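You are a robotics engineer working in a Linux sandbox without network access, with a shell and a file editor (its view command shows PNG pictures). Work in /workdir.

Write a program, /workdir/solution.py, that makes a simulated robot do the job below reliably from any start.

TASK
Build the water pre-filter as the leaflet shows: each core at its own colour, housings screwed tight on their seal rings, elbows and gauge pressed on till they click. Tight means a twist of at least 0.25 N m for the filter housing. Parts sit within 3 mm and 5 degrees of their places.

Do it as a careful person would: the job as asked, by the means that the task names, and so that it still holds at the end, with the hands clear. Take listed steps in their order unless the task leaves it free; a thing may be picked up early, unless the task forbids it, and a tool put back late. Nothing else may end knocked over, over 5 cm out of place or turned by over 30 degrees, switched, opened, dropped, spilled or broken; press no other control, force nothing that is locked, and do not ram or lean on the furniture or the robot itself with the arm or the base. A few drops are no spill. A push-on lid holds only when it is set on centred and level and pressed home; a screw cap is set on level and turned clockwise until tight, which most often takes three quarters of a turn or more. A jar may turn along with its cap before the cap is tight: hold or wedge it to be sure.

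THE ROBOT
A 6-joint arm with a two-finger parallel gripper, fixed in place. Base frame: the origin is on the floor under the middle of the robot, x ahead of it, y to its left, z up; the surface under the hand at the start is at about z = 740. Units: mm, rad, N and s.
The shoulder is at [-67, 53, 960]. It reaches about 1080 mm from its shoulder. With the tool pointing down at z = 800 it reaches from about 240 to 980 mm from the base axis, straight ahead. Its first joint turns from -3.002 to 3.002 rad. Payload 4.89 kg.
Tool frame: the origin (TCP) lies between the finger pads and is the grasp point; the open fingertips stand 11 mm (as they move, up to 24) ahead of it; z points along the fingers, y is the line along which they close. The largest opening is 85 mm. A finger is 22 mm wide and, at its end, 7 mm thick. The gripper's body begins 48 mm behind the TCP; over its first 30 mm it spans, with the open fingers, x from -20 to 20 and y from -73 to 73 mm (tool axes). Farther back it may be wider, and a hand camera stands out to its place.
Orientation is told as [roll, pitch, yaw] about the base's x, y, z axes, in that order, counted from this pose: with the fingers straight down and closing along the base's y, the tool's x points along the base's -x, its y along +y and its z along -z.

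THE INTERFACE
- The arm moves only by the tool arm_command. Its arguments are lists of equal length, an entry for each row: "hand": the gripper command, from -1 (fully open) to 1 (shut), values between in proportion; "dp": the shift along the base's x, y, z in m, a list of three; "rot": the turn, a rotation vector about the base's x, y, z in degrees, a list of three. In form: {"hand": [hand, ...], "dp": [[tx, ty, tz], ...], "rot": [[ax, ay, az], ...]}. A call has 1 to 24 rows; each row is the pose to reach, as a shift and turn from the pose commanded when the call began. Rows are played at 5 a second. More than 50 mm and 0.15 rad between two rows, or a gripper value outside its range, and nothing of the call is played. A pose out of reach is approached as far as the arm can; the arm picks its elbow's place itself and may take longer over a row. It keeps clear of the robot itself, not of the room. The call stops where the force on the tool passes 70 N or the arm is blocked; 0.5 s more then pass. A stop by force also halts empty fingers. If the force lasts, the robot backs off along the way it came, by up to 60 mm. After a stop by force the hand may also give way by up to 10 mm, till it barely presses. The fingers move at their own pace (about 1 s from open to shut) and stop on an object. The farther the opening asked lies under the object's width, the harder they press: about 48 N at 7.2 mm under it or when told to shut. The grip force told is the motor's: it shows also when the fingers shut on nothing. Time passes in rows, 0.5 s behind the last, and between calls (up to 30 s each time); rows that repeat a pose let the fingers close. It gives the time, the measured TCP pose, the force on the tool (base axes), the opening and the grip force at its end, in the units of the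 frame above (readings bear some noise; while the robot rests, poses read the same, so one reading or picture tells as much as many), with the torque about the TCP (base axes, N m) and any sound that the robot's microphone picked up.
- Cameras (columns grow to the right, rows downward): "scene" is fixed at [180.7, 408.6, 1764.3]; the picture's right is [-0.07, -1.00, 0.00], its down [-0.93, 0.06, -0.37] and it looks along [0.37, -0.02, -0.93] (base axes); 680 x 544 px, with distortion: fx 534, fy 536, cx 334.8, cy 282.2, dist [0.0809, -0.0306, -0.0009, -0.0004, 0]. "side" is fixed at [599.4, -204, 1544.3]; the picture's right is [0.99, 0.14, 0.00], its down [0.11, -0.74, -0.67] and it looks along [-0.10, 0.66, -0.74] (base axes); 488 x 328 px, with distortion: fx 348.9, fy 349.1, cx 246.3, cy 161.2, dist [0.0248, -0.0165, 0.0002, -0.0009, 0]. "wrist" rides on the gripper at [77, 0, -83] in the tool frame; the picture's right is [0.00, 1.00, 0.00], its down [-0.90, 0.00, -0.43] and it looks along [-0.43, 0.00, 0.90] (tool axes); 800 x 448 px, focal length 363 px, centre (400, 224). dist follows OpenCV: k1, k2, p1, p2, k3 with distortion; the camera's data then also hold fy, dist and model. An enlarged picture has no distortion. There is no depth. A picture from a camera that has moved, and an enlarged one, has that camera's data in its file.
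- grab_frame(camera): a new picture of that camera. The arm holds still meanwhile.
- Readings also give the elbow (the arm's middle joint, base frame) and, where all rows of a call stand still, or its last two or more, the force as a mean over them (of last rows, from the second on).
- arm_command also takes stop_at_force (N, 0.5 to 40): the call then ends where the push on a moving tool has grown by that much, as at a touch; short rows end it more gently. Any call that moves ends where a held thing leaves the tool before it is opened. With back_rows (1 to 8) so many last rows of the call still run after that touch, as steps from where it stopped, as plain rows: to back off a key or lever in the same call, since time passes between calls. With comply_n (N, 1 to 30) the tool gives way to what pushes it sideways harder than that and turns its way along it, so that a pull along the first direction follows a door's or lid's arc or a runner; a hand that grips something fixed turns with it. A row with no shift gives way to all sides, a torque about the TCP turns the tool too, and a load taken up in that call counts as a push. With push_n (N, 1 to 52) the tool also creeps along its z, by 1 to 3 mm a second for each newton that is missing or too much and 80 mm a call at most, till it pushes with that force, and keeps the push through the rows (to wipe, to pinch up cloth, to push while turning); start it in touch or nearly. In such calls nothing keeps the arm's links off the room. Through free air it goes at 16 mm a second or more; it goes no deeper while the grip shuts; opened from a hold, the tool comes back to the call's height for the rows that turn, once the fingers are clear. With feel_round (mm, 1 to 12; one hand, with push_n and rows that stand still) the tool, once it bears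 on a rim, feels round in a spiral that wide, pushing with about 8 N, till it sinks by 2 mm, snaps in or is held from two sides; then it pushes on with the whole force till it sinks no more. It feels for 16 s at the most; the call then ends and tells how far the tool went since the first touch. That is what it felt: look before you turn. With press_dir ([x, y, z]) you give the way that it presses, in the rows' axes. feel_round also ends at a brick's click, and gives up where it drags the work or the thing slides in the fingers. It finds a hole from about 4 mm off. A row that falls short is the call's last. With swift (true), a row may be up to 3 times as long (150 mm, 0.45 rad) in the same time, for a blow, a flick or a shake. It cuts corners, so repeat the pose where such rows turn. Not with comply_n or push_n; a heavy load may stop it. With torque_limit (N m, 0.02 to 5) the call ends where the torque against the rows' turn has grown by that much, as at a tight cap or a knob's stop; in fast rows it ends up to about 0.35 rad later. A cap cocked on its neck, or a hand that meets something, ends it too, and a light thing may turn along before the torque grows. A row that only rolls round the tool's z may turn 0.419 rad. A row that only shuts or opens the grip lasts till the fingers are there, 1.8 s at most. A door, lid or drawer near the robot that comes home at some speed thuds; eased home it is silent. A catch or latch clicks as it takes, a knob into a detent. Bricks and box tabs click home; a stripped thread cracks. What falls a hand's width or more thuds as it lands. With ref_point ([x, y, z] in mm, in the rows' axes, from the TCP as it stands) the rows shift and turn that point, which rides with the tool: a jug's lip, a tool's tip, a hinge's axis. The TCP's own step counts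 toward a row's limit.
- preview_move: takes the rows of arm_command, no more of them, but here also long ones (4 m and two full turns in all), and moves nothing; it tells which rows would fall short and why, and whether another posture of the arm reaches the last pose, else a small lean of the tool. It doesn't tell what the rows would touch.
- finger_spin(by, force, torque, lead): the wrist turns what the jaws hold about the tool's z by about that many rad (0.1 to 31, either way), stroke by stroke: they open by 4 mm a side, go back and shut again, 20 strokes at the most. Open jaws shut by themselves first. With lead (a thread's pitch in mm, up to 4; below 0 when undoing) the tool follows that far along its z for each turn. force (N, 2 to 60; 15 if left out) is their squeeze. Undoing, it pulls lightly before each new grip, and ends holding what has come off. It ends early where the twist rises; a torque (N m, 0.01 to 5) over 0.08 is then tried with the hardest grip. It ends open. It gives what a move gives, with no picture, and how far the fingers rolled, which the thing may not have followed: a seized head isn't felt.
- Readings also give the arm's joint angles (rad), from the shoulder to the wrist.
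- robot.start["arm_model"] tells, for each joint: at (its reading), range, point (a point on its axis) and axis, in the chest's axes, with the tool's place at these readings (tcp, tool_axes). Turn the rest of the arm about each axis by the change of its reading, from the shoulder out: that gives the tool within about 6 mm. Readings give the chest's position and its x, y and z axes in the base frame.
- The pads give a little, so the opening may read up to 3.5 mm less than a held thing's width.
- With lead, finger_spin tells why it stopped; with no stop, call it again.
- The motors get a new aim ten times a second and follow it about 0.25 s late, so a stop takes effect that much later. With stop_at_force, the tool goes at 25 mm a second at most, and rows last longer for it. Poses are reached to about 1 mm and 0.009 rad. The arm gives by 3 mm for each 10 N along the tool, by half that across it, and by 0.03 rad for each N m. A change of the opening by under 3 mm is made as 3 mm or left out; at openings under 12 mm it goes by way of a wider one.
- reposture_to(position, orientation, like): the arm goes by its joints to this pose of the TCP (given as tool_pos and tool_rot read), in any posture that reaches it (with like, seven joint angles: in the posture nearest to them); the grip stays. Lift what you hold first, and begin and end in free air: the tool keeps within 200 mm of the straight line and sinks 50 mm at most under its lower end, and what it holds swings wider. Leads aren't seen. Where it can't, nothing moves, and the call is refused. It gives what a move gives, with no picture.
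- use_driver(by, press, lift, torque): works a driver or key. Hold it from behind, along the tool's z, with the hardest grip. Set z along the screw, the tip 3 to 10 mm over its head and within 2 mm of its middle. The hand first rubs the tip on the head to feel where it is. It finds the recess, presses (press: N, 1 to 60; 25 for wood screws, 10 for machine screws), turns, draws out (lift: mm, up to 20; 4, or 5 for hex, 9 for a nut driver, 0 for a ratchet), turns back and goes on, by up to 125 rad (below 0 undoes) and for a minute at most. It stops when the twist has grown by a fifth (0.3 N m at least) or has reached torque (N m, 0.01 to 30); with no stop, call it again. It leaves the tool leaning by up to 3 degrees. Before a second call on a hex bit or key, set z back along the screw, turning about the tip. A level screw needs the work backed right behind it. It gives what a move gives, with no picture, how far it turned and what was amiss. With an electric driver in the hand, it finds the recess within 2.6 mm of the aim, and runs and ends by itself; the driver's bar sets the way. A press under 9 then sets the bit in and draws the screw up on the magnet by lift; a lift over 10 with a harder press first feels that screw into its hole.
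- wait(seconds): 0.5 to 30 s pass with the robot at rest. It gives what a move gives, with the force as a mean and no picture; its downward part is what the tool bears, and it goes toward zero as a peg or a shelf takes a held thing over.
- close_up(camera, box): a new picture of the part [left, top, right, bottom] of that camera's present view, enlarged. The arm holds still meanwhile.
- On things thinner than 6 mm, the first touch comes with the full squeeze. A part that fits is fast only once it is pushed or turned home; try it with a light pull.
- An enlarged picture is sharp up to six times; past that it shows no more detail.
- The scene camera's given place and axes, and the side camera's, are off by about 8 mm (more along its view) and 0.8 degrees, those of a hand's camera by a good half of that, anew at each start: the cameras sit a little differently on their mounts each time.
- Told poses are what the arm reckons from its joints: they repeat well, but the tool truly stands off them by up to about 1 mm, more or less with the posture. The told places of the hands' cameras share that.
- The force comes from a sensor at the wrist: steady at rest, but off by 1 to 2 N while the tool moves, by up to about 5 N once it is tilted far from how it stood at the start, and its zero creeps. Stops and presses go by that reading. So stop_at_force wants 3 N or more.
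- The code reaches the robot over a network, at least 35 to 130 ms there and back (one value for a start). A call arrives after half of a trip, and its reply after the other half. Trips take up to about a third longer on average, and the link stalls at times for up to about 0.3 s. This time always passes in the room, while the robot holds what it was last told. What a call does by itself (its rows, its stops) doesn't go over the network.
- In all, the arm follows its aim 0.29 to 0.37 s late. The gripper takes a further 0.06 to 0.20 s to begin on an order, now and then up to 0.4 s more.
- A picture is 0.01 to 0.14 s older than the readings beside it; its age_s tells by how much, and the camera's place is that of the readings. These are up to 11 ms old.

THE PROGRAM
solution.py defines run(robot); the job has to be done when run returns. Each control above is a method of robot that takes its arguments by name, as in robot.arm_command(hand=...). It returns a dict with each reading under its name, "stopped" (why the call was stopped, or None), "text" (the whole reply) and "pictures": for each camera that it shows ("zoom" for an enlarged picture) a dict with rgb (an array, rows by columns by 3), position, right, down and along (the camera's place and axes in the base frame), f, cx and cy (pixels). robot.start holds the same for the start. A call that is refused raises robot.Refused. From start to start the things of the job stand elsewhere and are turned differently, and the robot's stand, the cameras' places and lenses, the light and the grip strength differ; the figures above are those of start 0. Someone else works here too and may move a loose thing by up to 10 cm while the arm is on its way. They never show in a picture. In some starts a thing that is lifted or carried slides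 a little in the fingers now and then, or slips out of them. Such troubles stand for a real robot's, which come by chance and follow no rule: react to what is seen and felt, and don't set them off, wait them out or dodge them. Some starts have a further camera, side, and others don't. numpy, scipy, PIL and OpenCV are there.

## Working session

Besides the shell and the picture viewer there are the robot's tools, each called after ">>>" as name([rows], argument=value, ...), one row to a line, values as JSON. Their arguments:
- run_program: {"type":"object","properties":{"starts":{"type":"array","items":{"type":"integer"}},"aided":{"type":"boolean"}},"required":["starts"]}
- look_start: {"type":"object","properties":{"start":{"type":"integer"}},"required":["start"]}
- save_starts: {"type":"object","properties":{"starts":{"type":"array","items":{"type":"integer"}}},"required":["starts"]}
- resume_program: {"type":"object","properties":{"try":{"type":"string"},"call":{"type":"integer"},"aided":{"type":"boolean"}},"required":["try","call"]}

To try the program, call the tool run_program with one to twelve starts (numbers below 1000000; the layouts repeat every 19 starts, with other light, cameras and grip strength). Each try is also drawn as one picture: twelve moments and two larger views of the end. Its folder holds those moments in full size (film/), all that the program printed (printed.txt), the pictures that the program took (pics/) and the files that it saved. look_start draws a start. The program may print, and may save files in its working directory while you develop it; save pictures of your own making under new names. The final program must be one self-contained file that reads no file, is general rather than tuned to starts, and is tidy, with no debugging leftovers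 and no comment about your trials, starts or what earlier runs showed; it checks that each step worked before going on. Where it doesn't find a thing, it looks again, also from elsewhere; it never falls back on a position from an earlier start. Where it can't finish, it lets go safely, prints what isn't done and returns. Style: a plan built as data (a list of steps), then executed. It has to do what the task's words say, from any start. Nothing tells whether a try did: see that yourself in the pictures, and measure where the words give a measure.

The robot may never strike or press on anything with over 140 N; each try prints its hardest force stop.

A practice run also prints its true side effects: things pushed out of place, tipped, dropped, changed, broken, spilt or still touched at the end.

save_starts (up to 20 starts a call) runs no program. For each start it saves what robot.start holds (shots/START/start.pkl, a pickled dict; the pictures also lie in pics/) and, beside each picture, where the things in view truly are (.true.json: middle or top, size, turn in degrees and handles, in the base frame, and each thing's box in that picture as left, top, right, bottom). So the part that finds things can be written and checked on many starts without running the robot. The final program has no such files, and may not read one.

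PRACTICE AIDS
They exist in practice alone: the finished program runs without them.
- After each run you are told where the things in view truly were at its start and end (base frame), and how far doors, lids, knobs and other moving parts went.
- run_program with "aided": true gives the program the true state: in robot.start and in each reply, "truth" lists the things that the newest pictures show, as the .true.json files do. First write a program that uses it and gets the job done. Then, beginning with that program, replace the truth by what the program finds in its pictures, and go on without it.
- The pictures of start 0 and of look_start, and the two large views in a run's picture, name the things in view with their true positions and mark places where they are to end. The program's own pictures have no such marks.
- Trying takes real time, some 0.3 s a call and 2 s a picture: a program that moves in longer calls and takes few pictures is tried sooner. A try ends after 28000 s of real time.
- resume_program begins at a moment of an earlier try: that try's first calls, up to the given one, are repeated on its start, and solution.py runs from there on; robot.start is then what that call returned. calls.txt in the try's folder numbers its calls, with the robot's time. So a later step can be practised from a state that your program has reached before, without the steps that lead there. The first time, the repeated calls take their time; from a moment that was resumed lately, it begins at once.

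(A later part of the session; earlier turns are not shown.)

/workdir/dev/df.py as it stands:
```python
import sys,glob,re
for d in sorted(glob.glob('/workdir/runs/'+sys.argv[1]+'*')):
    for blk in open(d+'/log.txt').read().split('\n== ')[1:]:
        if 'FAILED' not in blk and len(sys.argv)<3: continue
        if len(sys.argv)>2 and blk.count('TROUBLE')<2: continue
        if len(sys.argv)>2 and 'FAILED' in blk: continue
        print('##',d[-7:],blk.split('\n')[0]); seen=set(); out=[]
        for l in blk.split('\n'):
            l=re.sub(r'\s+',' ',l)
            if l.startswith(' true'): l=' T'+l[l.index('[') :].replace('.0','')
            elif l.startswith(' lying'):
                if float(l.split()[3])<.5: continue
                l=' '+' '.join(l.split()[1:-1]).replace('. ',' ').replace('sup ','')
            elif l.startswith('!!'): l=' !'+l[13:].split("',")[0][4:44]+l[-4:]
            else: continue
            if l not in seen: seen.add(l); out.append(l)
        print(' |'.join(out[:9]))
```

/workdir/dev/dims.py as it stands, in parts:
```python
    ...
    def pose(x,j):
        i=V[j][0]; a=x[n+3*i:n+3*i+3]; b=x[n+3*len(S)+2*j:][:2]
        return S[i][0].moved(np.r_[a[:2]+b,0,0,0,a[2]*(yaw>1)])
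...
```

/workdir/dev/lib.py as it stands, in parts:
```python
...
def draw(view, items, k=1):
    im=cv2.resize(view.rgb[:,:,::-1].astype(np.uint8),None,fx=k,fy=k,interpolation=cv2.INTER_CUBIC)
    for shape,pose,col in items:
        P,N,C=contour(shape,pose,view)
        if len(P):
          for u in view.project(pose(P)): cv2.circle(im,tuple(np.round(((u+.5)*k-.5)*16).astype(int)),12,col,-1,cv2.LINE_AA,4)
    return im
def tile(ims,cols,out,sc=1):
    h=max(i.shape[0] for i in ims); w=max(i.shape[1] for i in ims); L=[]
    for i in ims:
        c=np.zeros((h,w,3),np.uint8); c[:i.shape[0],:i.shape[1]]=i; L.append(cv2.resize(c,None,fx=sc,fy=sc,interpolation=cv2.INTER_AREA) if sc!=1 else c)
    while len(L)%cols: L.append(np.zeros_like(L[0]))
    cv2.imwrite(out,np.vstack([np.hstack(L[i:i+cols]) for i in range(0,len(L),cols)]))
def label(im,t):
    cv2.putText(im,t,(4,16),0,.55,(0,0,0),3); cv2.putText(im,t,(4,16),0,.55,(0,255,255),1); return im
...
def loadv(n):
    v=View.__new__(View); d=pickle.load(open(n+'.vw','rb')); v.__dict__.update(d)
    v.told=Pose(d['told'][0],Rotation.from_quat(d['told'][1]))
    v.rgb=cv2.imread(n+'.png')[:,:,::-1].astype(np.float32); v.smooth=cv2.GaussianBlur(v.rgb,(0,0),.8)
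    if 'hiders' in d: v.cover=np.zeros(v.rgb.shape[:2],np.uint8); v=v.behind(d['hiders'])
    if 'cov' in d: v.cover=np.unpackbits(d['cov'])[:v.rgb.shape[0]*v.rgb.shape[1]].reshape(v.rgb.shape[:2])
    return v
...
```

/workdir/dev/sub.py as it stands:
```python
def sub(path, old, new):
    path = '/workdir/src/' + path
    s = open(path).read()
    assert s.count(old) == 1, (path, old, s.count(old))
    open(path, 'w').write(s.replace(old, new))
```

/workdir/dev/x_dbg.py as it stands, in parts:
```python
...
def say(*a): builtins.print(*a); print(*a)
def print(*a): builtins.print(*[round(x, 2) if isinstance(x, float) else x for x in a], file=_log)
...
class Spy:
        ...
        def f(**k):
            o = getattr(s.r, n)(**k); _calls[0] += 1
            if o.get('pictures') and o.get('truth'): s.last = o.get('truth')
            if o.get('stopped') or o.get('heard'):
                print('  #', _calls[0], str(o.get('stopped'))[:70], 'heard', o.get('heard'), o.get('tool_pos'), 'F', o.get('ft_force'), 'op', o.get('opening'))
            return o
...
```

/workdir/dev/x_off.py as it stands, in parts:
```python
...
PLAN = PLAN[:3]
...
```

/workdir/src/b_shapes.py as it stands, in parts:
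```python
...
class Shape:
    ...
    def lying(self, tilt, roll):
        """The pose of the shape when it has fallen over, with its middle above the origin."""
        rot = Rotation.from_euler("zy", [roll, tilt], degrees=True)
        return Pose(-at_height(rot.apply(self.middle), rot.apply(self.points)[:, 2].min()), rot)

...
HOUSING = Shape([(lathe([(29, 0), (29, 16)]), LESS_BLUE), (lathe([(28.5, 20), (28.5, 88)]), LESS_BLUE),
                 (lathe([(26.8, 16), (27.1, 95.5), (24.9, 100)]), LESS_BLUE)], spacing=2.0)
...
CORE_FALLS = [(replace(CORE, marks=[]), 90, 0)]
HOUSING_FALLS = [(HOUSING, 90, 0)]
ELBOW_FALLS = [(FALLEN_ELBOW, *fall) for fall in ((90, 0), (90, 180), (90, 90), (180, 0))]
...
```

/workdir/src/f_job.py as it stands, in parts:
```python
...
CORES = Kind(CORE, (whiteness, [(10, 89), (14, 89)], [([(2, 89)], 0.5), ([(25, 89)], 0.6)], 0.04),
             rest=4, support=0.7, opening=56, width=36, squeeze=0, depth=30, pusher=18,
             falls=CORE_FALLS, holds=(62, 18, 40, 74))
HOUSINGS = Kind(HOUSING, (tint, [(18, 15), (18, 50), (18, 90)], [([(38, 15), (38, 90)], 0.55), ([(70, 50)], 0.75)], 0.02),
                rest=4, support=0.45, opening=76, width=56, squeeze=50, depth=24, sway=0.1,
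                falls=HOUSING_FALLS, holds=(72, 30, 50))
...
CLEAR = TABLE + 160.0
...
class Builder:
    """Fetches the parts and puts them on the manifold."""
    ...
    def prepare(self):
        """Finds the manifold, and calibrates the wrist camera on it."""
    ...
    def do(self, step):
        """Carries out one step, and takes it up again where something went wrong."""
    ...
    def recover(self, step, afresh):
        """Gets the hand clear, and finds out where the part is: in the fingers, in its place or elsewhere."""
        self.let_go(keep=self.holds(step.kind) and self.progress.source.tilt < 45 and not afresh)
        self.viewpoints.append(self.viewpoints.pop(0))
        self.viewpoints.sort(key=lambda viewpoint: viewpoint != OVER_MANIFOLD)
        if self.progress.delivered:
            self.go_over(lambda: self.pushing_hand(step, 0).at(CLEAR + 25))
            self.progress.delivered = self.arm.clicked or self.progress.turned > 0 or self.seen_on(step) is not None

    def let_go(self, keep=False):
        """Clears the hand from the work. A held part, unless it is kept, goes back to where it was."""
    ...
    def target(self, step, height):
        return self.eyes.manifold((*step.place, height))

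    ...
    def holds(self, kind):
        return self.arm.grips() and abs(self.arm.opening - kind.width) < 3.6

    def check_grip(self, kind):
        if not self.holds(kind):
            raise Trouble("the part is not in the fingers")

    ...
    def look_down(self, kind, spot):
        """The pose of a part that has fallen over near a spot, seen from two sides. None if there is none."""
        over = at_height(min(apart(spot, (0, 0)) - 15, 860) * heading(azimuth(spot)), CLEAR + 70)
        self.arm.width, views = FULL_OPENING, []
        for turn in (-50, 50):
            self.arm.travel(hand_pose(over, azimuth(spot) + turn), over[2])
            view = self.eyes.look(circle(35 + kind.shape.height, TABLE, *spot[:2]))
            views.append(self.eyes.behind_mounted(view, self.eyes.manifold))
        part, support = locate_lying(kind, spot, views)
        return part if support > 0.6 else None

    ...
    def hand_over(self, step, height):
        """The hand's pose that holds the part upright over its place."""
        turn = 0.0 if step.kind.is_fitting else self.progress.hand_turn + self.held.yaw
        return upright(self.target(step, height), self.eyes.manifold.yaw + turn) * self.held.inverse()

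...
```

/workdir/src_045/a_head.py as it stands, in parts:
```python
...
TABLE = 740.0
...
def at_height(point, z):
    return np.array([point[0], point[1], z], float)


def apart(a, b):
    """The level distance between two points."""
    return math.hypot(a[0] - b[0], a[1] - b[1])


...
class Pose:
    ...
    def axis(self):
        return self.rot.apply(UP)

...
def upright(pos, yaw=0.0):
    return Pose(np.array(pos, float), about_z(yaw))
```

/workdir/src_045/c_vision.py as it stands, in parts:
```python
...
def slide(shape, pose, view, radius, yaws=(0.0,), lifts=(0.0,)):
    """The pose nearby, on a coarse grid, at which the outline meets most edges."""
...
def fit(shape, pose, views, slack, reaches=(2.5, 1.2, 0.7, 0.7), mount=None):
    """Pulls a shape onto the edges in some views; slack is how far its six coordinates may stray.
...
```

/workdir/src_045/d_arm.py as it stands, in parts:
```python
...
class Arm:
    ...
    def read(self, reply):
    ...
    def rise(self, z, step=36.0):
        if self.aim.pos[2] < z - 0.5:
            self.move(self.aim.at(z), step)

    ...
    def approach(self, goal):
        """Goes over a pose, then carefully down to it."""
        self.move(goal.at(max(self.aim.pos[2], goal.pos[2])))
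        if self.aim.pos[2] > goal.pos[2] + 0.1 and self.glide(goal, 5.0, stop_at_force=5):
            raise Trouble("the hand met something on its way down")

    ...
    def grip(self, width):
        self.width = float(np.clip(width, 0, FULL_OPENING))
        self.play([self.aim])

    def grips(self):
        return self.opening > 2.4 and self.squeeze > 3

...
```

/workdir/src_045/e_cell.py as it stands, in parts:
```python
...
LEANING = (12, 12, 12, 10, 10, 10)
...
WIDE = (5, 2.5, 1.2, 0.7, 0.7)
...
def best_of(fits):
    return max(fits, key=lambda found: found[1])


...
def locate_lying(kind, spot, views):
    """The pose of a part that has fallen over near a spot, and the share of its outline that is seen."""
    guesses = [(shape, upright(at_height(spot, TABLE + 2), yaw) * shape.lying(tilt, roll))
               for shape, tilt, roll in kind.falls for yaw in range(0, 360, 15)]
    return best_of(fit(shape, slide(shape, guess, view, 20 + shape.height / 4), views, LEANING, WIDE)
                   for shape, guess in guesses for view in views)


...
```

```bash
cd /workdir; for s in 11 3 5 14; do echo "--- $s"; grep "FORCED\|  on \|TROUBLE\|release\|#" runs/046_start$s/log.txt | cut -c1-170; done
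```

```text
--- 11
  FORCED [-2.5  -0.07 -0.  ]
  release foot 53.37 F [ 0.  -0.1  0.2]
  on (array([ 0.87, -0.96, -0.65]), 2.0, -0.1) click False
  FORCED [1.71 4.16 0.  ]
  release foot 53.96 F [-0.3 -0.1  0.2]
  on (array([3.31, 4.58, 9.41]), 20.5, 3.0) click False
  # 86 stopped in row 11: the force on the tool changed by as much as was ask heard None [505.7, 540.3, 801.3] F [-0.3, -0.2, 1.6] op 50.1
  on (array([0.79, 1.5 , 7.99]), 18.0, -2.6) click False
!! TROUBLE ('the part does not sit home',) call 96
  on (array([0.85, 1.7 , 8.82]), 17.8, -2.6) click False
  on (array([0.79, 1.8 , 8.79]), 17.7, -2.1) click False
  # 113 stopped in row 21: the force on the tool changed by as much as was ask heard None [504.9, 540.5, 800.7] F [-0.5, -1.4, -0.6] op 50.1
  on (array([-1.15, -0.79, -0.5 ]), 1.3, -0.6) click False
  FORCED [-5.82  5.49  0.  ]
  release foot 53.43 F [-0.2 -0.3  0.5]
  on (array([ 0.71, -1.09, -0.21]), 1.5, -0.0) click False
--- 3
  FORCED [2.49 0.21 0.  ]
  release foot 54.78 F [-0.4 -0.6  1.1]
  on (array([-0.24, -0.82,  0.2 ]), 1.2, 0.5) click False
  FORCED [-3.12 -3.24  0.  ]
  release foot 58.69 F [ 0.1 -1.   0.5]
  on (array([-0.06,  0.01,  0.24]), 1.1, 0.1) click False
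  FORCED [-4.82 -6.38  0.  ]
  # 109 stopped in row 6: the force on the tool changed by as much as was aske heard None [359.9, 353.9, 820.7] F [-1.7, -5.4, 2.5] op 6.0
  release foot 61.89 F [-1.9 -4.   0.8]
  on (array([-0.13,  0.17,  0.31]), 1.0, 0.2) click False
--- 5
  FORCED [2.23 1.12 0.  ]
  release foot 55.33 F [-0.7 -0.2 -0.1]
  on (array([ 0.52, -0.46, -0.27]), 0.9, 0.0) click False
  FORCED [4.28 1.4  0.  ]
  release foot 54.1 F [-0.6  0.4  0.3]
  on (array([1.88, 1.8 , 9.12]), 19.5, 3.2) click False
  # 90 stopped in row 4: the held thing left the tool; the commanded pose is  heard None [495.4, 618.3, 801.9] F [-0.3, -0.5, 2.1] op 47.5
  on (array([1.28, 1.05, 7.16]), 13.8, -1.9) click False
!! TROUBLE ('the part does not sit home',) call 94
  on (array([0.94, 1.51, 8.76]), 16.5, -1.5) click False
  on (array([0.94, 1.56, 8.8 ]), 16.5, -1.5) click False
  # 111 stopped in row 18: the force on the tool changed by as much as was ask heard None [496.0, 616.9, 801.2] F [0.1, -0.3, 0.5] op 50.8
  on (array([-0.69, -0.66,  0.16]), 0.9, 0.0) click False
  FORCED [ 7.8  -1.77  0.  ]
  release foot 55.24 F [ 0.  -0.1  0.1]
  on (array([ 5.98, -0.53,  9.83]), 19.9, 1.2) click False
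  # 165 stopped in row 24: the force on the tool changed by as much as was ask heard None [546.9, 680.8, 802.3] F [-0.4, 0.2, 0.7] op 49.9
  # 171 stopped in row 2: the held thing left the tool; the commanded pose is  heard None [547.8, 682.1, 801.7] F [-0.8, -0.4, 2.0] op 49.3
  on (array([ 3.49, -0.2 ,  9.38]), 19.4, 0.4) click False
!! TROUBLE ('the part does not sit home',) call 176
  on (array([ 4.13,  0.57, 10.1 ]), 19.0, -0.6) click False
  on (array([ 4.07,  0.63, 10.1 ]), 19.0, -0.6) click False
  # 194 stopped in row 10: the force on the tool changed by as much as was ask heard None [547.5, 681.6, 802.5] F [0.2, 0.5, 1.0] op 49.3
  on (array([-0.41, -0.34,  0.13]), 1.2, 0.1) click False
--- 14
  FORCED [-0.24  2.49 -0.  ]
  release foot 54.18 F [0.3 0.6 0.7]
  on (array([ 0.62, -0.8 ,  0.08]), 1.3, 0.0) click False
  FORCED [3.62 2.67 0.  ]
  release foot 58.31 F [0.2 0.5 0.9]
  on (array([3.71, 0.45, 9.16]), 19.3, 0.3) click False
  # 86 stopped in row 9: the force on the tool changed by as much as was aske heard None [521.8, 463.3, 800.1] F [0.1, 0.3, 2.0] op 50.0
  # 90 stopped in row 4: the held thing left the tool; the commanded pose is  heard None [521.2, 463.4, 800.2] F [0.5, 1.0, 3.1] op 50.0
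  on (array([-0.68, -0.12, -0.01]), 1.1, 0.0) click False
  FORCED [-2.81  7.49  0.  ]
  release foot 53.55 F [0.2 0.8 0.6]
  on (array([-4.12,  6.93,  9.43]), 22.0, -1.1) click False
  on (array([-4.96, 11.68,  8.27]), 29.6, 171.6) click False
!! TROUBLE ('the part does not sit home',) call 148
  on (array([-5.  , 11.64,  9.01]), 29.3, 0.9) click False
  on (array([-5.09, 11.63,  8.99]), 29.3, 0.8) click False
  on (array([-5.07, 11.75,  8.04]), 29.6, 171.4) click False
!! TROUBLE ('the part does not sit home',) call 175
  on (array([-5.26, 11.65,  8.93]), 29.3, 1.6) click False
  on (array([-5.13, 11.63,  8.98]), 29.3, 0.1) click False
  on (array([-5.11, 11.79,  8.2 ]), 29.7, 171.1) click False
!! TROUBLE ('the part does not sit home',) call 203
  on (array([-5.19, 11.65,  8.73]), 29.5, 0.2) click False
  on (array([-5.2 , 11.67,  8.73]), 29.4, 0.2) click False
  # 227 stopped in row 4: the held thing left the tool; the commanded pose is  heard None [441.5, 450.5, 795.3] F [-0.1, 0.5, 0.2] op 50.3
  on (array([-5.11, 11.79,  8.08]), 29.7, 171.2) click False
!! TROUBLE ('the part does not sit home',) call 230
  on (array([-5.12, 11.71,  8.93]), 29.4, 0.3) click False
  on (array([-5.16, 11.68,  8.78]), 29.4, 0.3) click False
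  # 256 stopped in row 3: the held thing left the tool; the commanded pose is  heard None [441.0, 450.2, 818.6] F [0.3, 0.3, -0.4] op 50.0
  on (array([-5.1 , 11.77,  8.15]), 29.7, 171.1) click False
!! TROUBLE ('the part does not sit home',) call 259
  on (array([-5.26, 11.7 ,  8.77]), 29.4, 0.8) click False
  on (array([-5.3 , 11.73,  8.82]), 29.4, 1.0) click False
  on (array([-5.14, 11.66,  8.06]), 29.7, 171.3) click False
!! TROUBLE ('the part does not sit home',) call 288
```

```bash
cd /workdir; cat dev/x_drop2.py; cat dev/lv.py; python dev/df.py 045 | cut -c1-190 | head -120
```

```text
def xrun(robot):
    b = Builder(robot); _B[0] = b; b.prepare(); arm = b.arm
    rng = np.random.default_rng(int(abs(b.eyes.manifold.pos[0] * 100)))
    carry, armed = Builder.carry, [0]
    def dropping(self, s):
        if armed[0]:
            armed[0] = 0
            goal = self.hand_over(s, CLEAR - TABLE); share = rng.uniform(0, .06)
            arm.move(hand_pose(arm.aim.pos + share * (goal.pos - arm.aim.pos) - UP * rng.uniform(50, 85), arm.aim.yaw, rng.uniform(-8, -2)))
            arm.grip(85); robot.wait(seconds=1); arm.grip(s.kind.squeeze); print('DROPPED', arm.pose.pos, 'call', _calls[0])
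            self.check_grip(s.kind)
        carry(self, s)
    Builder.carry = dropping
    for i in range(12):
        s = PLAN[i]; armed[0] = i in DROPS
        try: b.do(s); print('Done:', s.name)
        except Trouble as t: say('FAILED', s.name, t); b.let_go()
DROPS = (3, 5, 7, 9, 10, 11)
ATTEMPTS = 4
VIEWPOINTS = VIEWPOINTS[:5]
_chg = changes
def changes(a, b, size):
    r = _chg(a, b, size); _N[0] += 1; keep(f'c{_N[0]:03d}_a', a); keep(f'c{_N[0]:03d}_b', b, (r, size, _B[0].arm.robot.last)); print('  changes', _N[0], np.array(r)[:6, :2].round().tolist() if r else None)
    for t in _B[0].arm.robot.last or []:
        if t.get('tilt', 0) > 20 and {85:'core',100:'housing',34:'elbow',36:'gauge'}[round(size)] in t['name'] and t['centre'][2] < 800: print('  true', t['name'], t['centre'], t['tilt'])
    return r
_ll = locate_lying
def locate_lying(kind, spot, views):
    global fit
    f, t0 = fit, time.process_time(); fit = _fit
    try: P, s = _ll(kind, spot, views)
    finally: fit = f
    _N[0] += 1; nm = [n for n, x in globals().items() if x is kind.shape and n.isupper()][0]
    for v, c in zip(views, 'lm'): keep(f'{c}{_N[0]:03d}_{nm}', v, (spot, P.pos, P.rot.as_quat(), s, _B[0].arm.robot.last))
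    print(f'  lying l{_N[0]:03d}_{nm} sup {s:.2f}', P(kind.shape.middle).round(), f'az {azimuth(P.axis):.0f} tilt {P.tilt:.0f} {time.process_time() - t0:.0f}s')
    return P, s
_bs = Builder.barest_spot
def _bs2(self, kind):
    sv, got = self.survey, []
    self.survey = lambda *a: (got.append(sv(*a)), got[-1])[1]
    try: r = _bs(self, kind)
    finally: del self.survey
    _N[0] += 1; keep(f'b{_N[0]:03d}', got[0], (r, self.eyes.manifold.pos, self.eyes.manifold.yaw)); print('  bare', _N[0], r); return r
Builder.barest_spot = _bs2
exec(open('/workdir/dev/lib.py').read())
ims=[]
for a in sys.argv[1:]:
    s,n=a.split(':'); f=glob.glob(f'runs/{s}/l{int(n):03d}_*.vw')[0][:-3]; v=loadv(f); spot,p,q,sup,T=v.extra
    sh=globals()[f.split('_')[-1]].bare; P=Pose(p,Rotation.from_quat(q))
    im=draw(v,[(sh,P,(0,255,0))]); c=v.project(P(sh.middle)).astype(int); h=int(v.scale(P.pos)*(35+sh.height*.6))
    im=cv2.copyMakeBorder(im,400,400,400,400,0)[c[1]+400-h:c[1]+400+h,c[0]+400-h:c[0]+400+h]
    ims.append(label(cv2.resize(im,(260,260)),f'{a[-9:]} {sup:.2f}'))
tile(ims,4,'v/a.png')
## start10 housing over the black core t 1213.2 call 565
 T[880, 417, 778] 83 | !part was not found 613 | !part was not found 665 | !part was not found 718 | !part was not found 768
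## start11 seal ring at the orange label t 156.9 call 73
 !part does not sit home 108 | !hand met something on its way down 128 | !hand met something on its way down 142 | !hand met something on its way down 156
## start11 seal ring at the black label t 303.6 call 159
 !hand met something on its way down 170 | !hand met something on its way down 184 | !hand met something on its way down 198 | !hand met something on its way down 212
## start11 elbow at OUT t 2152.9 call 978
 T[763, 301, 753] 92 | l316_ELBOW 0.74 [759 301 755.] az -38 tilt 91 | !hand does not get hold of the fallen par1091 | l361_ELBOW 0.80 [759 300 755.] az -38 tilt 92 | !hand does not get hold
## start11 pressure gauge t 3748.8 call 1530
 !part is not in the fingers1549 | T[507, 445, 758] 180 | l558_GAUGE 0.59 [506 448 760.] az 119 tilt 178 | !part was not found1601 | l643_GAUGE 0.59 [506 448 760.] az 109 tilt 179 | !part wa
## start14 elbow at OUT t 1585.7 call 711
 T[870, 247, 754] 92 | l184_ELBOW 0.78 [875 248 755.] az 111 tilt 89 | l186_ELBOW 0.79 [578 182 751.] az -88 tilt 91 | !part is not in the fingers 846 | T[-346, -292, 10] 92 | !part was not 
## _start3 housing over the black core t 1203.8 call 569
 T[742, 419, 778] 83 | !part was not found 617 | !part was not found 669 | !part was not found 721 | !part was not found 775
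## _start5 pressure gauge t 2353.8 call 1081
 !part is not in the fingers1103 | T[687, 336, 762] 180 | l293_GAUGE 0.68 [687 335 762.] az 166 tilt 179 | !hand does not get hold of the fallen par1179 | l299_GAUGE 0.70 [687 335 762.] az 1
## _start6 housing over the black core t 1283.0 call 597
 T[741, 485, 780] 106 | l136_HOUSING 0.54 [742 485 771.] az 125 tilt 86 | !part was not found 647 | l147_HOUSING 0.55 [741 485 772.] az 125 tilt 86 | l152_HOUSING 0.58 [743 494 762.] az 124 
```

```bash
cd /workdir; for s in 10 3 6; do echo "--- $s"; awk '/== housing over the black/,/== elbow at IN/' runs/045_start$s/log.txt | grep "changes\|true\|lying\|DROPP" | head -12 | cut -c1-200; done; cat > dev/t35.py <<'EOF'
exec(open('/workdir/dev/lib.py').read())
ims=[]
for s in (10,3,6):
    L=open(f'runs/045_start{s}/log.txt').read().split('== housing over the black')[1].splitlines()
    n=int([l for l in L if 'changes' in l][0].split()[1])
    for c in 'ab':
        v=loadv(f'runs/045_start{s}/c{n:03d}_{c}'); ims.append(label(draw(v,[]),f'{s} {n} {c}'))
tile(ims,2,'v/a.png',.8)
EOF
python dev/t35.py
```

```text
--- 10
  changes 156 [[763.0, 385.0]]
  true filter housing [880.0, 417.0, 778.0] 83
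  lying l157_HOUSING sup 0.28 [721. 415. 747.] az 45 tilt 90 3s
  changes 158 [[788.0, 399.0], [728.0, 387.0], [947.0, 453.0]]
  true filter housing [880.0, 417.0, 778.0] 83
  lying l159_HOUSING sup 0.23 [831. 397. 774.] az -155 tilt 94 3s
  lying l160_HOUSING sup 0.30 [685. 379. 749.] az -135 tilt 90 3s
  lying l161_HOUSING sup 0.29 [897. 424. 771.] az 21 tilt 93 3s
  changes 162 [[828.0, 298.0], [786.0, 400.0], [732.0, 391.0], [948.0, 454.0]]
  true filter housing [880.0, 417.0, 778.0] 83
  lying l163_HOUSING sup 0.32 [817. 251. 745.] az 45 tilt 89 3s
  changes 173 [[762.0, 384.0]]
--- 3
  changes 194 [[839.0, 344.0]]
  true filter housing [742.0, 419.0, 778.0] 83
  lying l195_HOUSING sup 0.21 [789. 363. 750.] az 44 tilt 90 3s
  changes 196 [[762.0, 262.0]]
  true filter housing [742.0, 419.0, 778.0] 83
  lying l197_HOUSING sup 0.28 [717. 291. 751.] az -135 tilt 90 3s
  changes 198 [[806.0, 442.0], [686.0, 352.0]]
  true filter housing [742.0, 419.0, 778.0] 83
  lying l199_HOUSING sup 0.31 [760. 425. 780.] az 23 tilt 88 3s
  lying l200_HOUSING sup 0.23 [700. 399. 771.] az 25 tilt 87 3s
  changes 201 [[668.0, 383.0], [809.0, 440.0]]
  true filter housing [742.0, 419.0, 778.0] 83
--- 6
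  changes 132 [[842.0, 401.0]]
  true filter housing [741.0, 485.0, 780.0] 106
  lying l133_HOUSING sup 0.29 [889. 422. 737.] az 135 tilt 89 3s
  changes 134 [[810.0, 387.0], [741.0, 513.0], [897.0, 384.0]]
  true filter housing [741.0, 485.0, 780.0] 106
  lying l135_HOUSING sup 0.29 [868. 440. 739.] az 135 tilt 89 3s
  lying l136_HOUSING sup 0.54 [742. 485. 771.] az 125 tilt 86 3s
  lying l137_HOUSING sup 0.32 [920. 389. 738.] az -45 tilt 90 3s
  changes 138 [[851.0, 391.0], [911.0, 442.0], [731.0, 535.0], [908.0, 316.0], [1031.0, 367.0]]
  true filter housing [741.0, 485.0, 780.0] 106
  lying l139_HOUSING sup 0.36 [919. 392. 736.] az -44 tilt 90 2s
  lying l140_HOUSING sup 0.45 [741. 485. 780.] az -54 tilt 86 4s
```

View /workdir/v/a.png

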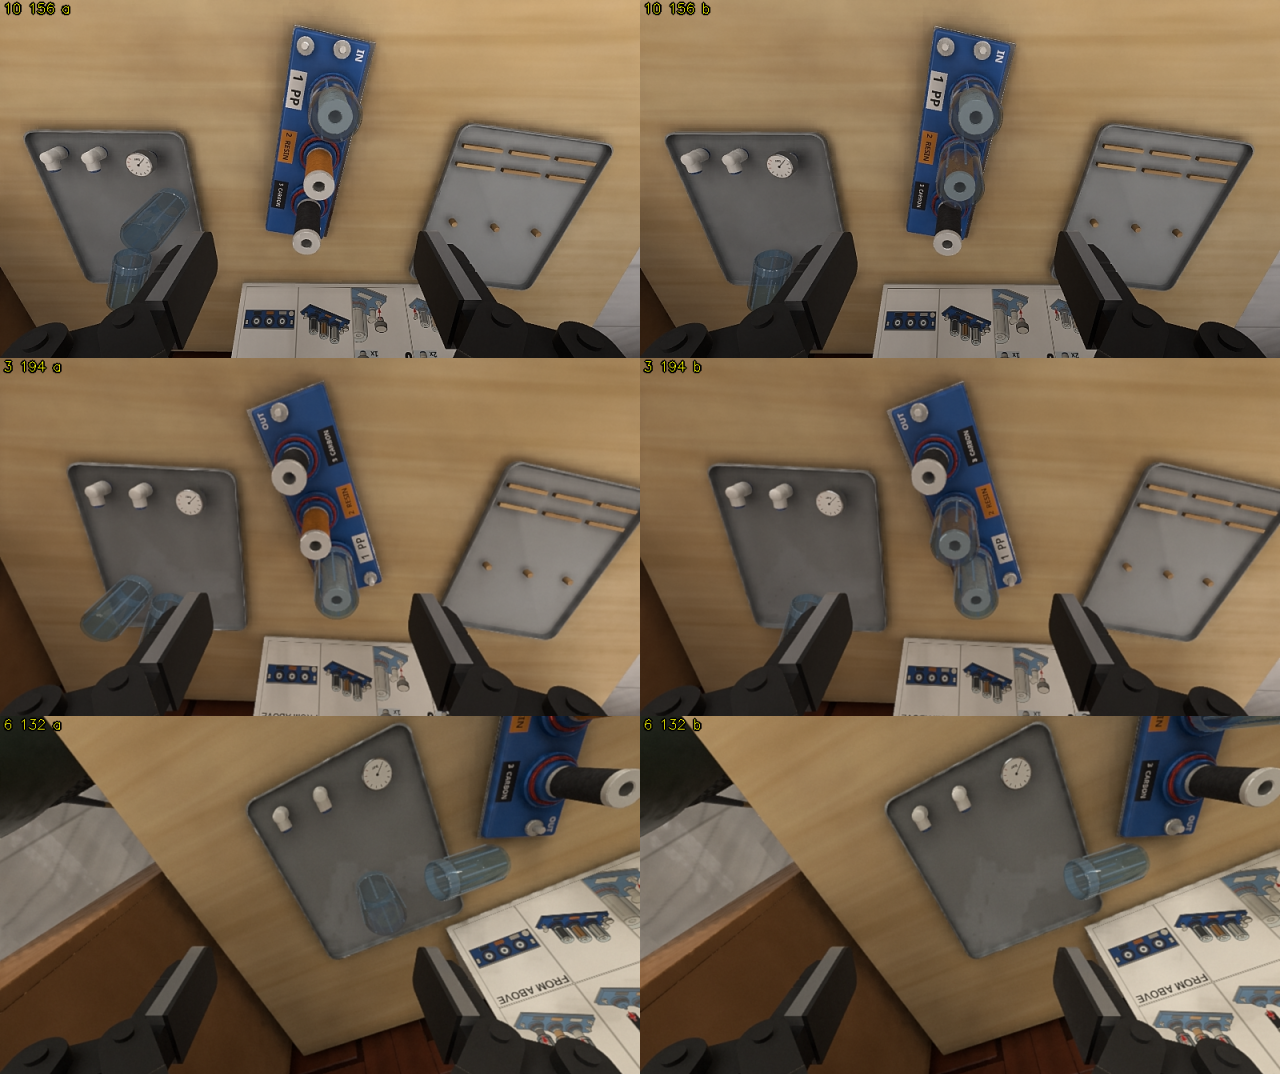

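```bash
cd /workdir; cat > dev/t36.py <<'EOF'
exec(open('/workdir/dev/lib.py').read())
from multiprocessing import Pool
def ll(kind, spot, views, falls, rad):
    guesses = [(shape, upright(at_height(spot, TABLE + 2), yaw) * shape.lying(tilt, roll))
               for shape, tilt, roll in falls for yaw in range(0, 360, 15)]
    return best_of(fit(shape, slide(shape, guess, view, rad), views, LEANING, WIDE)
                   for shape, guess in guesses for view in views)
def one(f):
    a=loadv(f[:-3]); b=loadv(f[:-3].replace('/l','/m')); spot,p,q,s,T=a.extra
    tr=[t for t in (T or []) if 'housing' in t['name'] and 'tray' not in t['name'] and t.get('tilt',0)>20]
    t=min(tr,key=lambda t:apart(t['centre'],spot)) if tr else None
    out=f'{f[14:-3]} old {s:.2f} true {t and (round(apart(t["centre"],spot)),t["centre"][2],t["tilt"])}'
    for falls,rad in (([(HOUSING,k,0) for k in (90,80,102)],45),([(HOUSING,k,0) for k in (90,80,102)],70)):
        P,s2=ll(HOUSINGS,spot,[a,b],falls,rad); m=P(HOUSING.middle)
        out+=f' | {s2:.2f} err {(m-t["centre"]).round() if t else None} tilt {P.tilt:.0f}'
    return out
fs=[f'/workdir/runs/045_start{s}/l{n:03d}_HOUSING.vw' for s,ns in ((10,(157,159,160,161,163)),(3,(195,197,199,200)),(6,(133,135,136,137,139,140))) for n in ns]
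with Pool(2) as p:
    for o in p.imap(one,fs): print(o,flush=True)
EOF
OMP_NUM_THREADS=1 python dev/t36.py
```

```text
045_start10/l157_HOUSING old 0.28 true (121, 778.0, 83) | 0.28 err [-159.   -2.  -31.] tilt 90 | 0.29 err [-191.  -35.  -31.] tilt 90
045_start10/l159_HOUSING old 0.23 true (94, 778.0, 83) | 0.28 err [-43. -18.  -2.] tilt 95 | 0.36 err [-22.  -8.  -0.] tilt 96
045_start10/l160_HOUSING old 0.30 true (155, 778.0, 83) | 0.30 err [-195.  -38.  -29.] tilt 90 | 0.31 err [-102.   55.  -29.] tilt 90
045_start10/l161_HOUSING old 0.29 true (76, 778.0, 83) | 0.29 err [17.  7. -7.] tilt 93 | 0.64 err [-0.  2. -1.] tilt 84
045_start10/l163_HOUSING old 0.32 true (130, 778.0, 83) | 0.32 err [ -63. -166.  -33.] tilt 89 | 0.28 err [ -97. -199.  -31.] tilt 96
045_start3/l195_HOUSING old 0.21 true (123, 778.0, 83) | 0.21 err [ 47. -56. -28.] tilt 90 | 0.35 err [ 33. -70. -28.] tilt 90
045_start3/l197_HOUSING old 0.28 true (158, 778.0, 83) | 0.28 err [ -25. -128.  -27.] tilt 90 | 0.37 err [ 29. -75. -27.] tilt 88
045_start3/l199_HOUSING old 0.31 true (68, 778.0, 83) | 0.32 err [19.  7.  1.] tilt 80 | 0.71 err [-0. -1. -1.] tilt 83
045_start3/l200_HOUSING old 0.23 true (87, 778.0, 83) | 0.27 err [-30. -13.  -8.] tilt 98 | 0.75 err [ 1.  0. -2.] tilt 84
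045_start6/l133_HOUSING old 0.29 true (131, 780.0, 106) | 0.30 err [ 95. -13. -41.] tilt 92 | 0.31 err [181. -98. -41.] tilt 88
045_start6/l135_HOUSING old 0.29 true (120, 780.0, 106) | 0.29 err [135. -53. -41.] tilt 93 | 0.33 err [ 17. -33.  17.] tilt 70
045_start6/l136_HOUSING old 0.54 true (28, 780.0, 106) | 0.62 err [-1.  1. -2.] tilt 104 | 0.62 err [-1.  1. -2.] tilt 104
045_start6/l137_HOUSING old 0.32 true (186, 780.0, 106) | 0.32 err [179. -96. -42.] tilt 90 | 0.35 err [ 173. -138.  -38.] tilt 90
045_start6/l139_HOUSING old 0.36 true (175, 780.0, 106) | 0.36 err [178. -93. -44.] tilt 90 | 0.35 err [178. -93. -44.] tilt 90
045_start6/l140_HOUSING old 0.45 true (51, 780.0, 106) | 0.68 err [-3.  1.  6.] tilt 105 | 0.60 err [-1.  1. -2.] tilt 104
```

```bash
cd /workdir; python - <<'EOF'
exec(open('/workdir/dev/sub.py').read())
sub('b_shapes.py','HOUSING_FALLS = [(HOUSING, 90, 0)]','HOUSING_FALLS = [(HOUSING, tilt, 0) for tilt in (80, 90, 102)]')
sub('e_cell.py','view, 20 + shape.height / 4), views','view, 10 + 0.6 * shape.height), views')
sub('f_job.py','return part if support > 0.6 else None','return part if support > min(kind.support, 0.58) else None')
EOF
cat > dev/t37.py <<'EOF'
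exec(open('/workdir/dev/lib.py').read())
from multiprocessing import Pool
K={'CORE':CORES,'HOUSING':HOUSINGS}
def one(f):
    a=loadv(f[:-3]); b=loadv(f[:-3].replace('/l','/m')); spot,p,q,s,T=a.extra; k=K[f.split('_')[-1][:-3]]
    P,s2=locate_lying(k,spot,[a,b]); O=Pose(p,Rotation.from_quat(q))
    return f'{f[14:-3]} old {s:.2f} new {s2:.2f} moved {np.linalg.norm(P(k.shape.middle)-O(k.shape.middle)):.0f} axis {P.axis@O.axis:.2f}'
fs=sorted(glob.glob('/workdir/runs/045_start*/l*_CORE.vw')+glob.glob('/workdir/runs/044_start*/l*_HOUSING.vw')+glob.glob('/workdir/runs/045_start[15][14]*/l*_HOUSING.vw'))
with Pool(2) as p:
    for o in p.imap(one,fs): print(o,flush=True)
EOF
OMP_NUM_THREADS=1 python dev/t37.py | awk '{ if ($3>0.58 && $5>0.58 && $7<4 && ($9>0.95 || $1 ~ /CORE/)) n++; else print } END {print n, "same"}'
```

```text
044_start1/l163_HOUSING old 0.32 new 0.34 moved 131 axis -0.48
044_start1/l164_HOUSING old 0.28 new 0.29 moved 18 axis 1.00
044_start2/l133_HOUSING old 0.28 new 0.21 moved 35 axis -1.00
044_start2/l134_HOUSING old 0.32 new 0.33 moved 6 axis 1.00
044_start2/l136_HOUSING old 0.19 new 0.26 moved 55 axis -1.00
044_start2/l144_HOUSING old 0.20 new 0.28 moved 40 axis -1.00
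044_start2/l145_HOUSING old 0.32 new 0.33 moved 2 axis 1.00
044_start2/l147_HOUSING old 0.18 new 0.20 moved 97 axis 0.22
044_start2/l156_HOUSING old 0.28 new 0.36 moved 66 axis -1.00
044_start2/l157_HOUSING old 0.19 new 0.21 moved 56 axis 0.03
044_start2/l159_HOUSING old 0.15 new 0.27 moved 150 axis 0.09
044_start2/l169_HOUSING old 0.37 new 0.36 moved 1 axis 1.00
044_start2/l172_HOUSING old 0.20 new 0.24 moved 30 axis -1.00
044_start2/l174_HOUSING old 0.14 new 0.20 moved 92 axis -0.11
044_start5/l131_HOUSING old 0.35 new 0.70 moved 133 axis 0.45
044_start5/l132_HOUSING old 0.16 new 0.16 moved 5 axis 0.99
044_start5/l133_HOUSING old 0.30 new 0.31 moved 8 axis -0.91
045_start10/l100_CORE old 0.46 new 0.95 moved 29 axis -1.00
045_start10/l102_CORE old 0.37 new 0.52 moved 44 axis 0.95
045_start10/l104_CORE old 0.07 new 0.25 moved 34 axis 0.09
045_start11/l158_CORE old 0.94 new 0.76 moved 8 axis 1.00
36 same
```

```bash
cd /workdir; python - <<'EOF'
exec(open('/workdir/dev/sub.py').read())
sub('f_job.py','''        self.let_go(keep=self.holds(step.kind) and self.progress.source.tilt < 45 and not afresh)
''','''        over_place = apart(self.arm.pose.pos, self.target(step, 0)) < 40
        self.progress.delivered |= over_place and self.held is not None and not self.arm.grips()
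        self.let_go(keep=self.holds(step.kind) and self.progress.source.tilt < 45 and not afresh)
''')
EOF
cat > dev/x_drop3.py <<'EOF'

def xrun(robot):
    b = Builder(robot); _B[0] = b; b.prepare(); arm = b.arm
    rng = np.random.default_rng(int(abs(b.eyes.manifold.pos[0] * 100)))
    present, armed = Builder.present, [0]
    def dropping(self, s, height):
        if armed[0]:
            armed[0] = 0
            h = height + rng.uniform(0, 60)
            arm.approach(self.hand_over(s, h))
            arm.grip(arm.opening + 8); robot.wait(seconds=.5); arm.rise(CLEAR + 25); arm.grip(s.kind.squeeze); print('DROPPED from', h, 'call', _calls[0])
            self.check_grip(s.kind)
        present(self, s, height)
    Builder.present = dropping
    for i in range(12):
        s = PLAN[i]; armed[0] = i in DROPS
        try: b.do(s); print('Done:', s.name)
        except Trouble as t: say('FAILED', s.name, t); b.let_go()
DROPS = (0, 2, 4, 5, 6, 8, 9, 11)
ATTEMPTS = 4
VIEWPOINTS = VIEWPOINTS[:5]
EOF
sed -n '/^_chg = changes/,$p' dev/x_drop2.py >> dev/x_drop3.py; dev/build.sh dev/x_dbg.py dev/x_drop3.py
```

```text
(no output)
```

>>> run_program(starts=[7,16,11])

```text
start 7: the program ran to its end; ended at 2132 s after 1054 calls; force stops 0; side effects: none; picture: runs/047_start7/film.png
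truly, at the start (base frame, mm): filter manifold middle [415.0, 500.0, 774.0], turned -116.0 degrees; seal ring middle [143.0, 748.0, 754.0], turned -48.0 degrees; white filter core middle [232.0, 828.0, 786.0], turned -48.0 degrees; seal ring middle [193.0, 692.0, 754.0], turned -48.0 degrees; orange filter core middle [282.0, 772.0, 786.0], turned -48.0 degrees; seal ring middle [243.0, 636.0, 754.0], turned -48.0 degrees; black filter core middle [332.0, 716.0, 786.0], turned -48.0 degrees; filter housing middle [623.0, 385.0, 794.0], turned -42.0 degrees; filter housing middle [729.0, 390.0, 794.0], turned -42.0 degrees; filter housing middle [734.0, 284.0, 794.0], turned -42.0 degrees; elbow fitting middle [632.0, 261.0, 761.0], turned -42.0 degrees; elbow fitting middle [676.0, 221.0, 761.0], turned -42.0 degrees; pressure gauge middle [578.0, 314.0, 762.0], turned -42.0 degrees
truly, at the end (base frame, mm): filter manifold middle [414.0, 499.0, 774.0], turned -116.0 degrees; seal ring middle [143.0, 748.0, 754.0], turned -48.0 degrees; white filter core middle [373.0, 596.0, 775.0], turned -58.0 degrees; seal ring middle [193.0, 692.0, 754.0], turned -48.0 degrees; orange filter core middle [424.0, 495.0, 830.0], turned 100.0 degrees; seal ring middle [447.0, 574.0, 785.0], turned 110.0 degrees; black filter core middle [389.0, 421.0, 830.0], turned -136.0 degrees; filter housing middle [424.0, 495.0, 829.0], turned -39.0 degrees; filter housing middle [374.0, 595.0, 783.0], turned -52.0 degrees; filter housing middle [389.0, 421.0, 829.0], turned -79.0 degrees; elbow fitting middle [491.0, 621.0, 785.0], turned -115.0 degrees; elbow fitting middle [366.0, 364.0, 785.0], turned -116.0 degrees; pressure gauge middle [443.0, 639.0, 787.0], turned -113.0 degrees
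FAILED seal ring at the white label the part does not sit home
FAILED seal ring at the orange label the part is not in the fingers
FAILED seal ring at the black label the part is not in the fingers
FAILED white core the part does not sit home
FAILED housing over the white core the hand met something on its way down
FAILED pressure gauge the manifold does not stay in its place

start 16: the program ran to its end; ended at 3186 s after 1495 calls; force stops 0; side effects: none; picture: runs/047_start16/film.png
truly, at the start (base frame, mm): filter manifold middle [516.0, 517.0, 774.0], turned 106.0 degrees; seal ring middle [137.0, 742.0, 754.0], turned -45.0 degrees; white filter core middle [222.0, 827.0, 786.0], turned -45.0 degrees; seal ring middle [190.0, 689.0, 754.0], turned -45.0 degrees; orange filter core middle [275.0, 774.0, 786.0], turned -45.0 degrees; seal ring middle [243.0, 636.0, 754.0], turned -45.0 degrees; black filter core middle [328.0, 721.0, 786.0], turned -45.0 degrees; filter housing middle [685.0, 337.0, 794.0], turned -44.0 degrees; filter housing middle [791.0, 338.0, 794.0], turned -44.0 degrees; filter housing middle [792.0, 232.0, 794.0], turned -44.0 degrees; elbow fitting middle [690.0, 213.0, 761.0], turned -44.0 degrees; elbow fitting middle [733.0, 171.0, 761.0], turned -44.0 degrees; pressure gauge middle [638.0, 267.0, 762.0], turned -44.0 degrees; filter housing tray middle [756.0, 302.0, 748.0], turned -44.0 degrees
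truly, at the end (base frame, mm): filter manifold middle [516.0, 516.0, 774.0], turned 106.0 degrees; seal ring middle [522.0, 452.0, 790.0], turned 19.0 degrees; white filter core middle [530.0, 432.0, 836.0], turned 89.0 degrees; seal ring middle [190.0, 689.0, 754.0], turned -45.0 degrees; orange filter core middle [506.0, 513.0, 830.0], turned 91.0 degrees; seal ring middle [243.0, 636.0, 754.0], turned -45.0 degrees; black filter core middle [629.0, 667.0, 785.0], turned -145.0 degrees; filter housing middle [533.0, 429.0, 842.0], turned 81.0 degrees; filter housing middle [505.0, 513.0, 829.0], turned 134.0 degrees; filter housing middle [482.0, 592.0, 829.0], turned 22.0 degrees; elbow fitting middle [461.0, 649.0, 785.0], turned 106.0 degrees; elbow fitting middle [541.0, 375.0, 785.0], turned 107.0 degrees; pressure gauge middle [597.0, 392.0, 794.0], turned 86.0 degrees; filter core tray middle [261.0, 760.0, 748.0], turned -45.0 degrees
FAILED seal ring at the white label the part does not sit home
FAILED seal ring at the orange label the hand met something on its way down
FAILED seal ring at the black label the hand met something on its way down
FAILED white core the part does not sit home
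FAILED black core the part was not found
FAILED housing over the white core the hand met something on its way down
FAILED pressure gauge the part was not found

start 11: the program ran to its end; ended at 2046 s after 877 calls; force stops 0; side effects: none; picture: runs/047_start11/film.png
truly, at the start (base frame, mm): filter manifold middle [509.0, 528.0, 774.0], turned 21.0 degrees; seal ring middle [190.0, 833.0, 754.0], turned -51.0 degrees; white filter core middle [283.0, 909.0, 786.0], turned -51.0 degrees; seal ring middle [238.0, 775.0, 754.0], turned -51.0 degrees; orange filter core middle [331.0, 851.0, 786.0], turned -51.0 degrees; seal ring middle [285.0, 717.0, 754.0], turned -51.0 degrees; black filter core middle [378.0, 793.0, 786.0], turned -51.0 degrees; filter housing middle [714.0, 453.0, 794.0], turned -45.0 degrees; filter housing middle [820.0, 453.0, 794.0], turned -45.0 degrees; filter housing middle [820.0, 346.0, 794.0], turned -45.0 degrees; elbow fitting middle [717.0, 329.0, 761.0], turned -45.0 degrees; elbow fitting middle [760.0, 286.0, 761.0], turned -45.0 degrees; pressure gauge middle [666.0, 383.0, 762.0], turned -45.0 degrees
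truly, at the end (base frame, mm): filter manifold middle [508.0, 529.0, 774.0], turned 21.0 degrees; seal ring middle [504.0, 540.0, 776.0], turned -91.0 degrees; white filter core middle [428.0, 510.0, 830.0], turned -6.0 degrees; seal ring middle [580.0, 569.0, 776.0], turned -84.0 degrees; orange filter core middle [504.0, 539.0, 830.0], turned 2.0 degrees; seal ring middle [427.0, 510.0, 776.0], turned 37.0 degrees; black filter core middle [581.0, 568.0, 830.0], turned 7.0 degrees; filter housing middle [504.0, 539.0, 829.0], turned 46.0 degrees; filter housing middle [581.0, 568.0, 829.0], turned 52.0 degrees; filter housing middle [428.0, 510.0, 829.0], turned 59.0 degrees; elbow fitting middle [369.0, 493.0, 785.0], turned 20.0 degrees; elbow fitting middle [636.0, 594.0, 785.0], turned 19.0 degrees; pressure gauge middle [405.0, 463.0, 785.0], turned -25.0 degrees; gift box leaflet middle [1196.0, 183.0, 1123.0], turned 45.0 degrees; filter housing tray middle [785.0, 417.0, 748.0], turned -45.0 degrees; censer set leaflet middle [1196.0, 183.0, 813.0], turned 45.0 degrees
FAILED pressure gauge the part was not found
```

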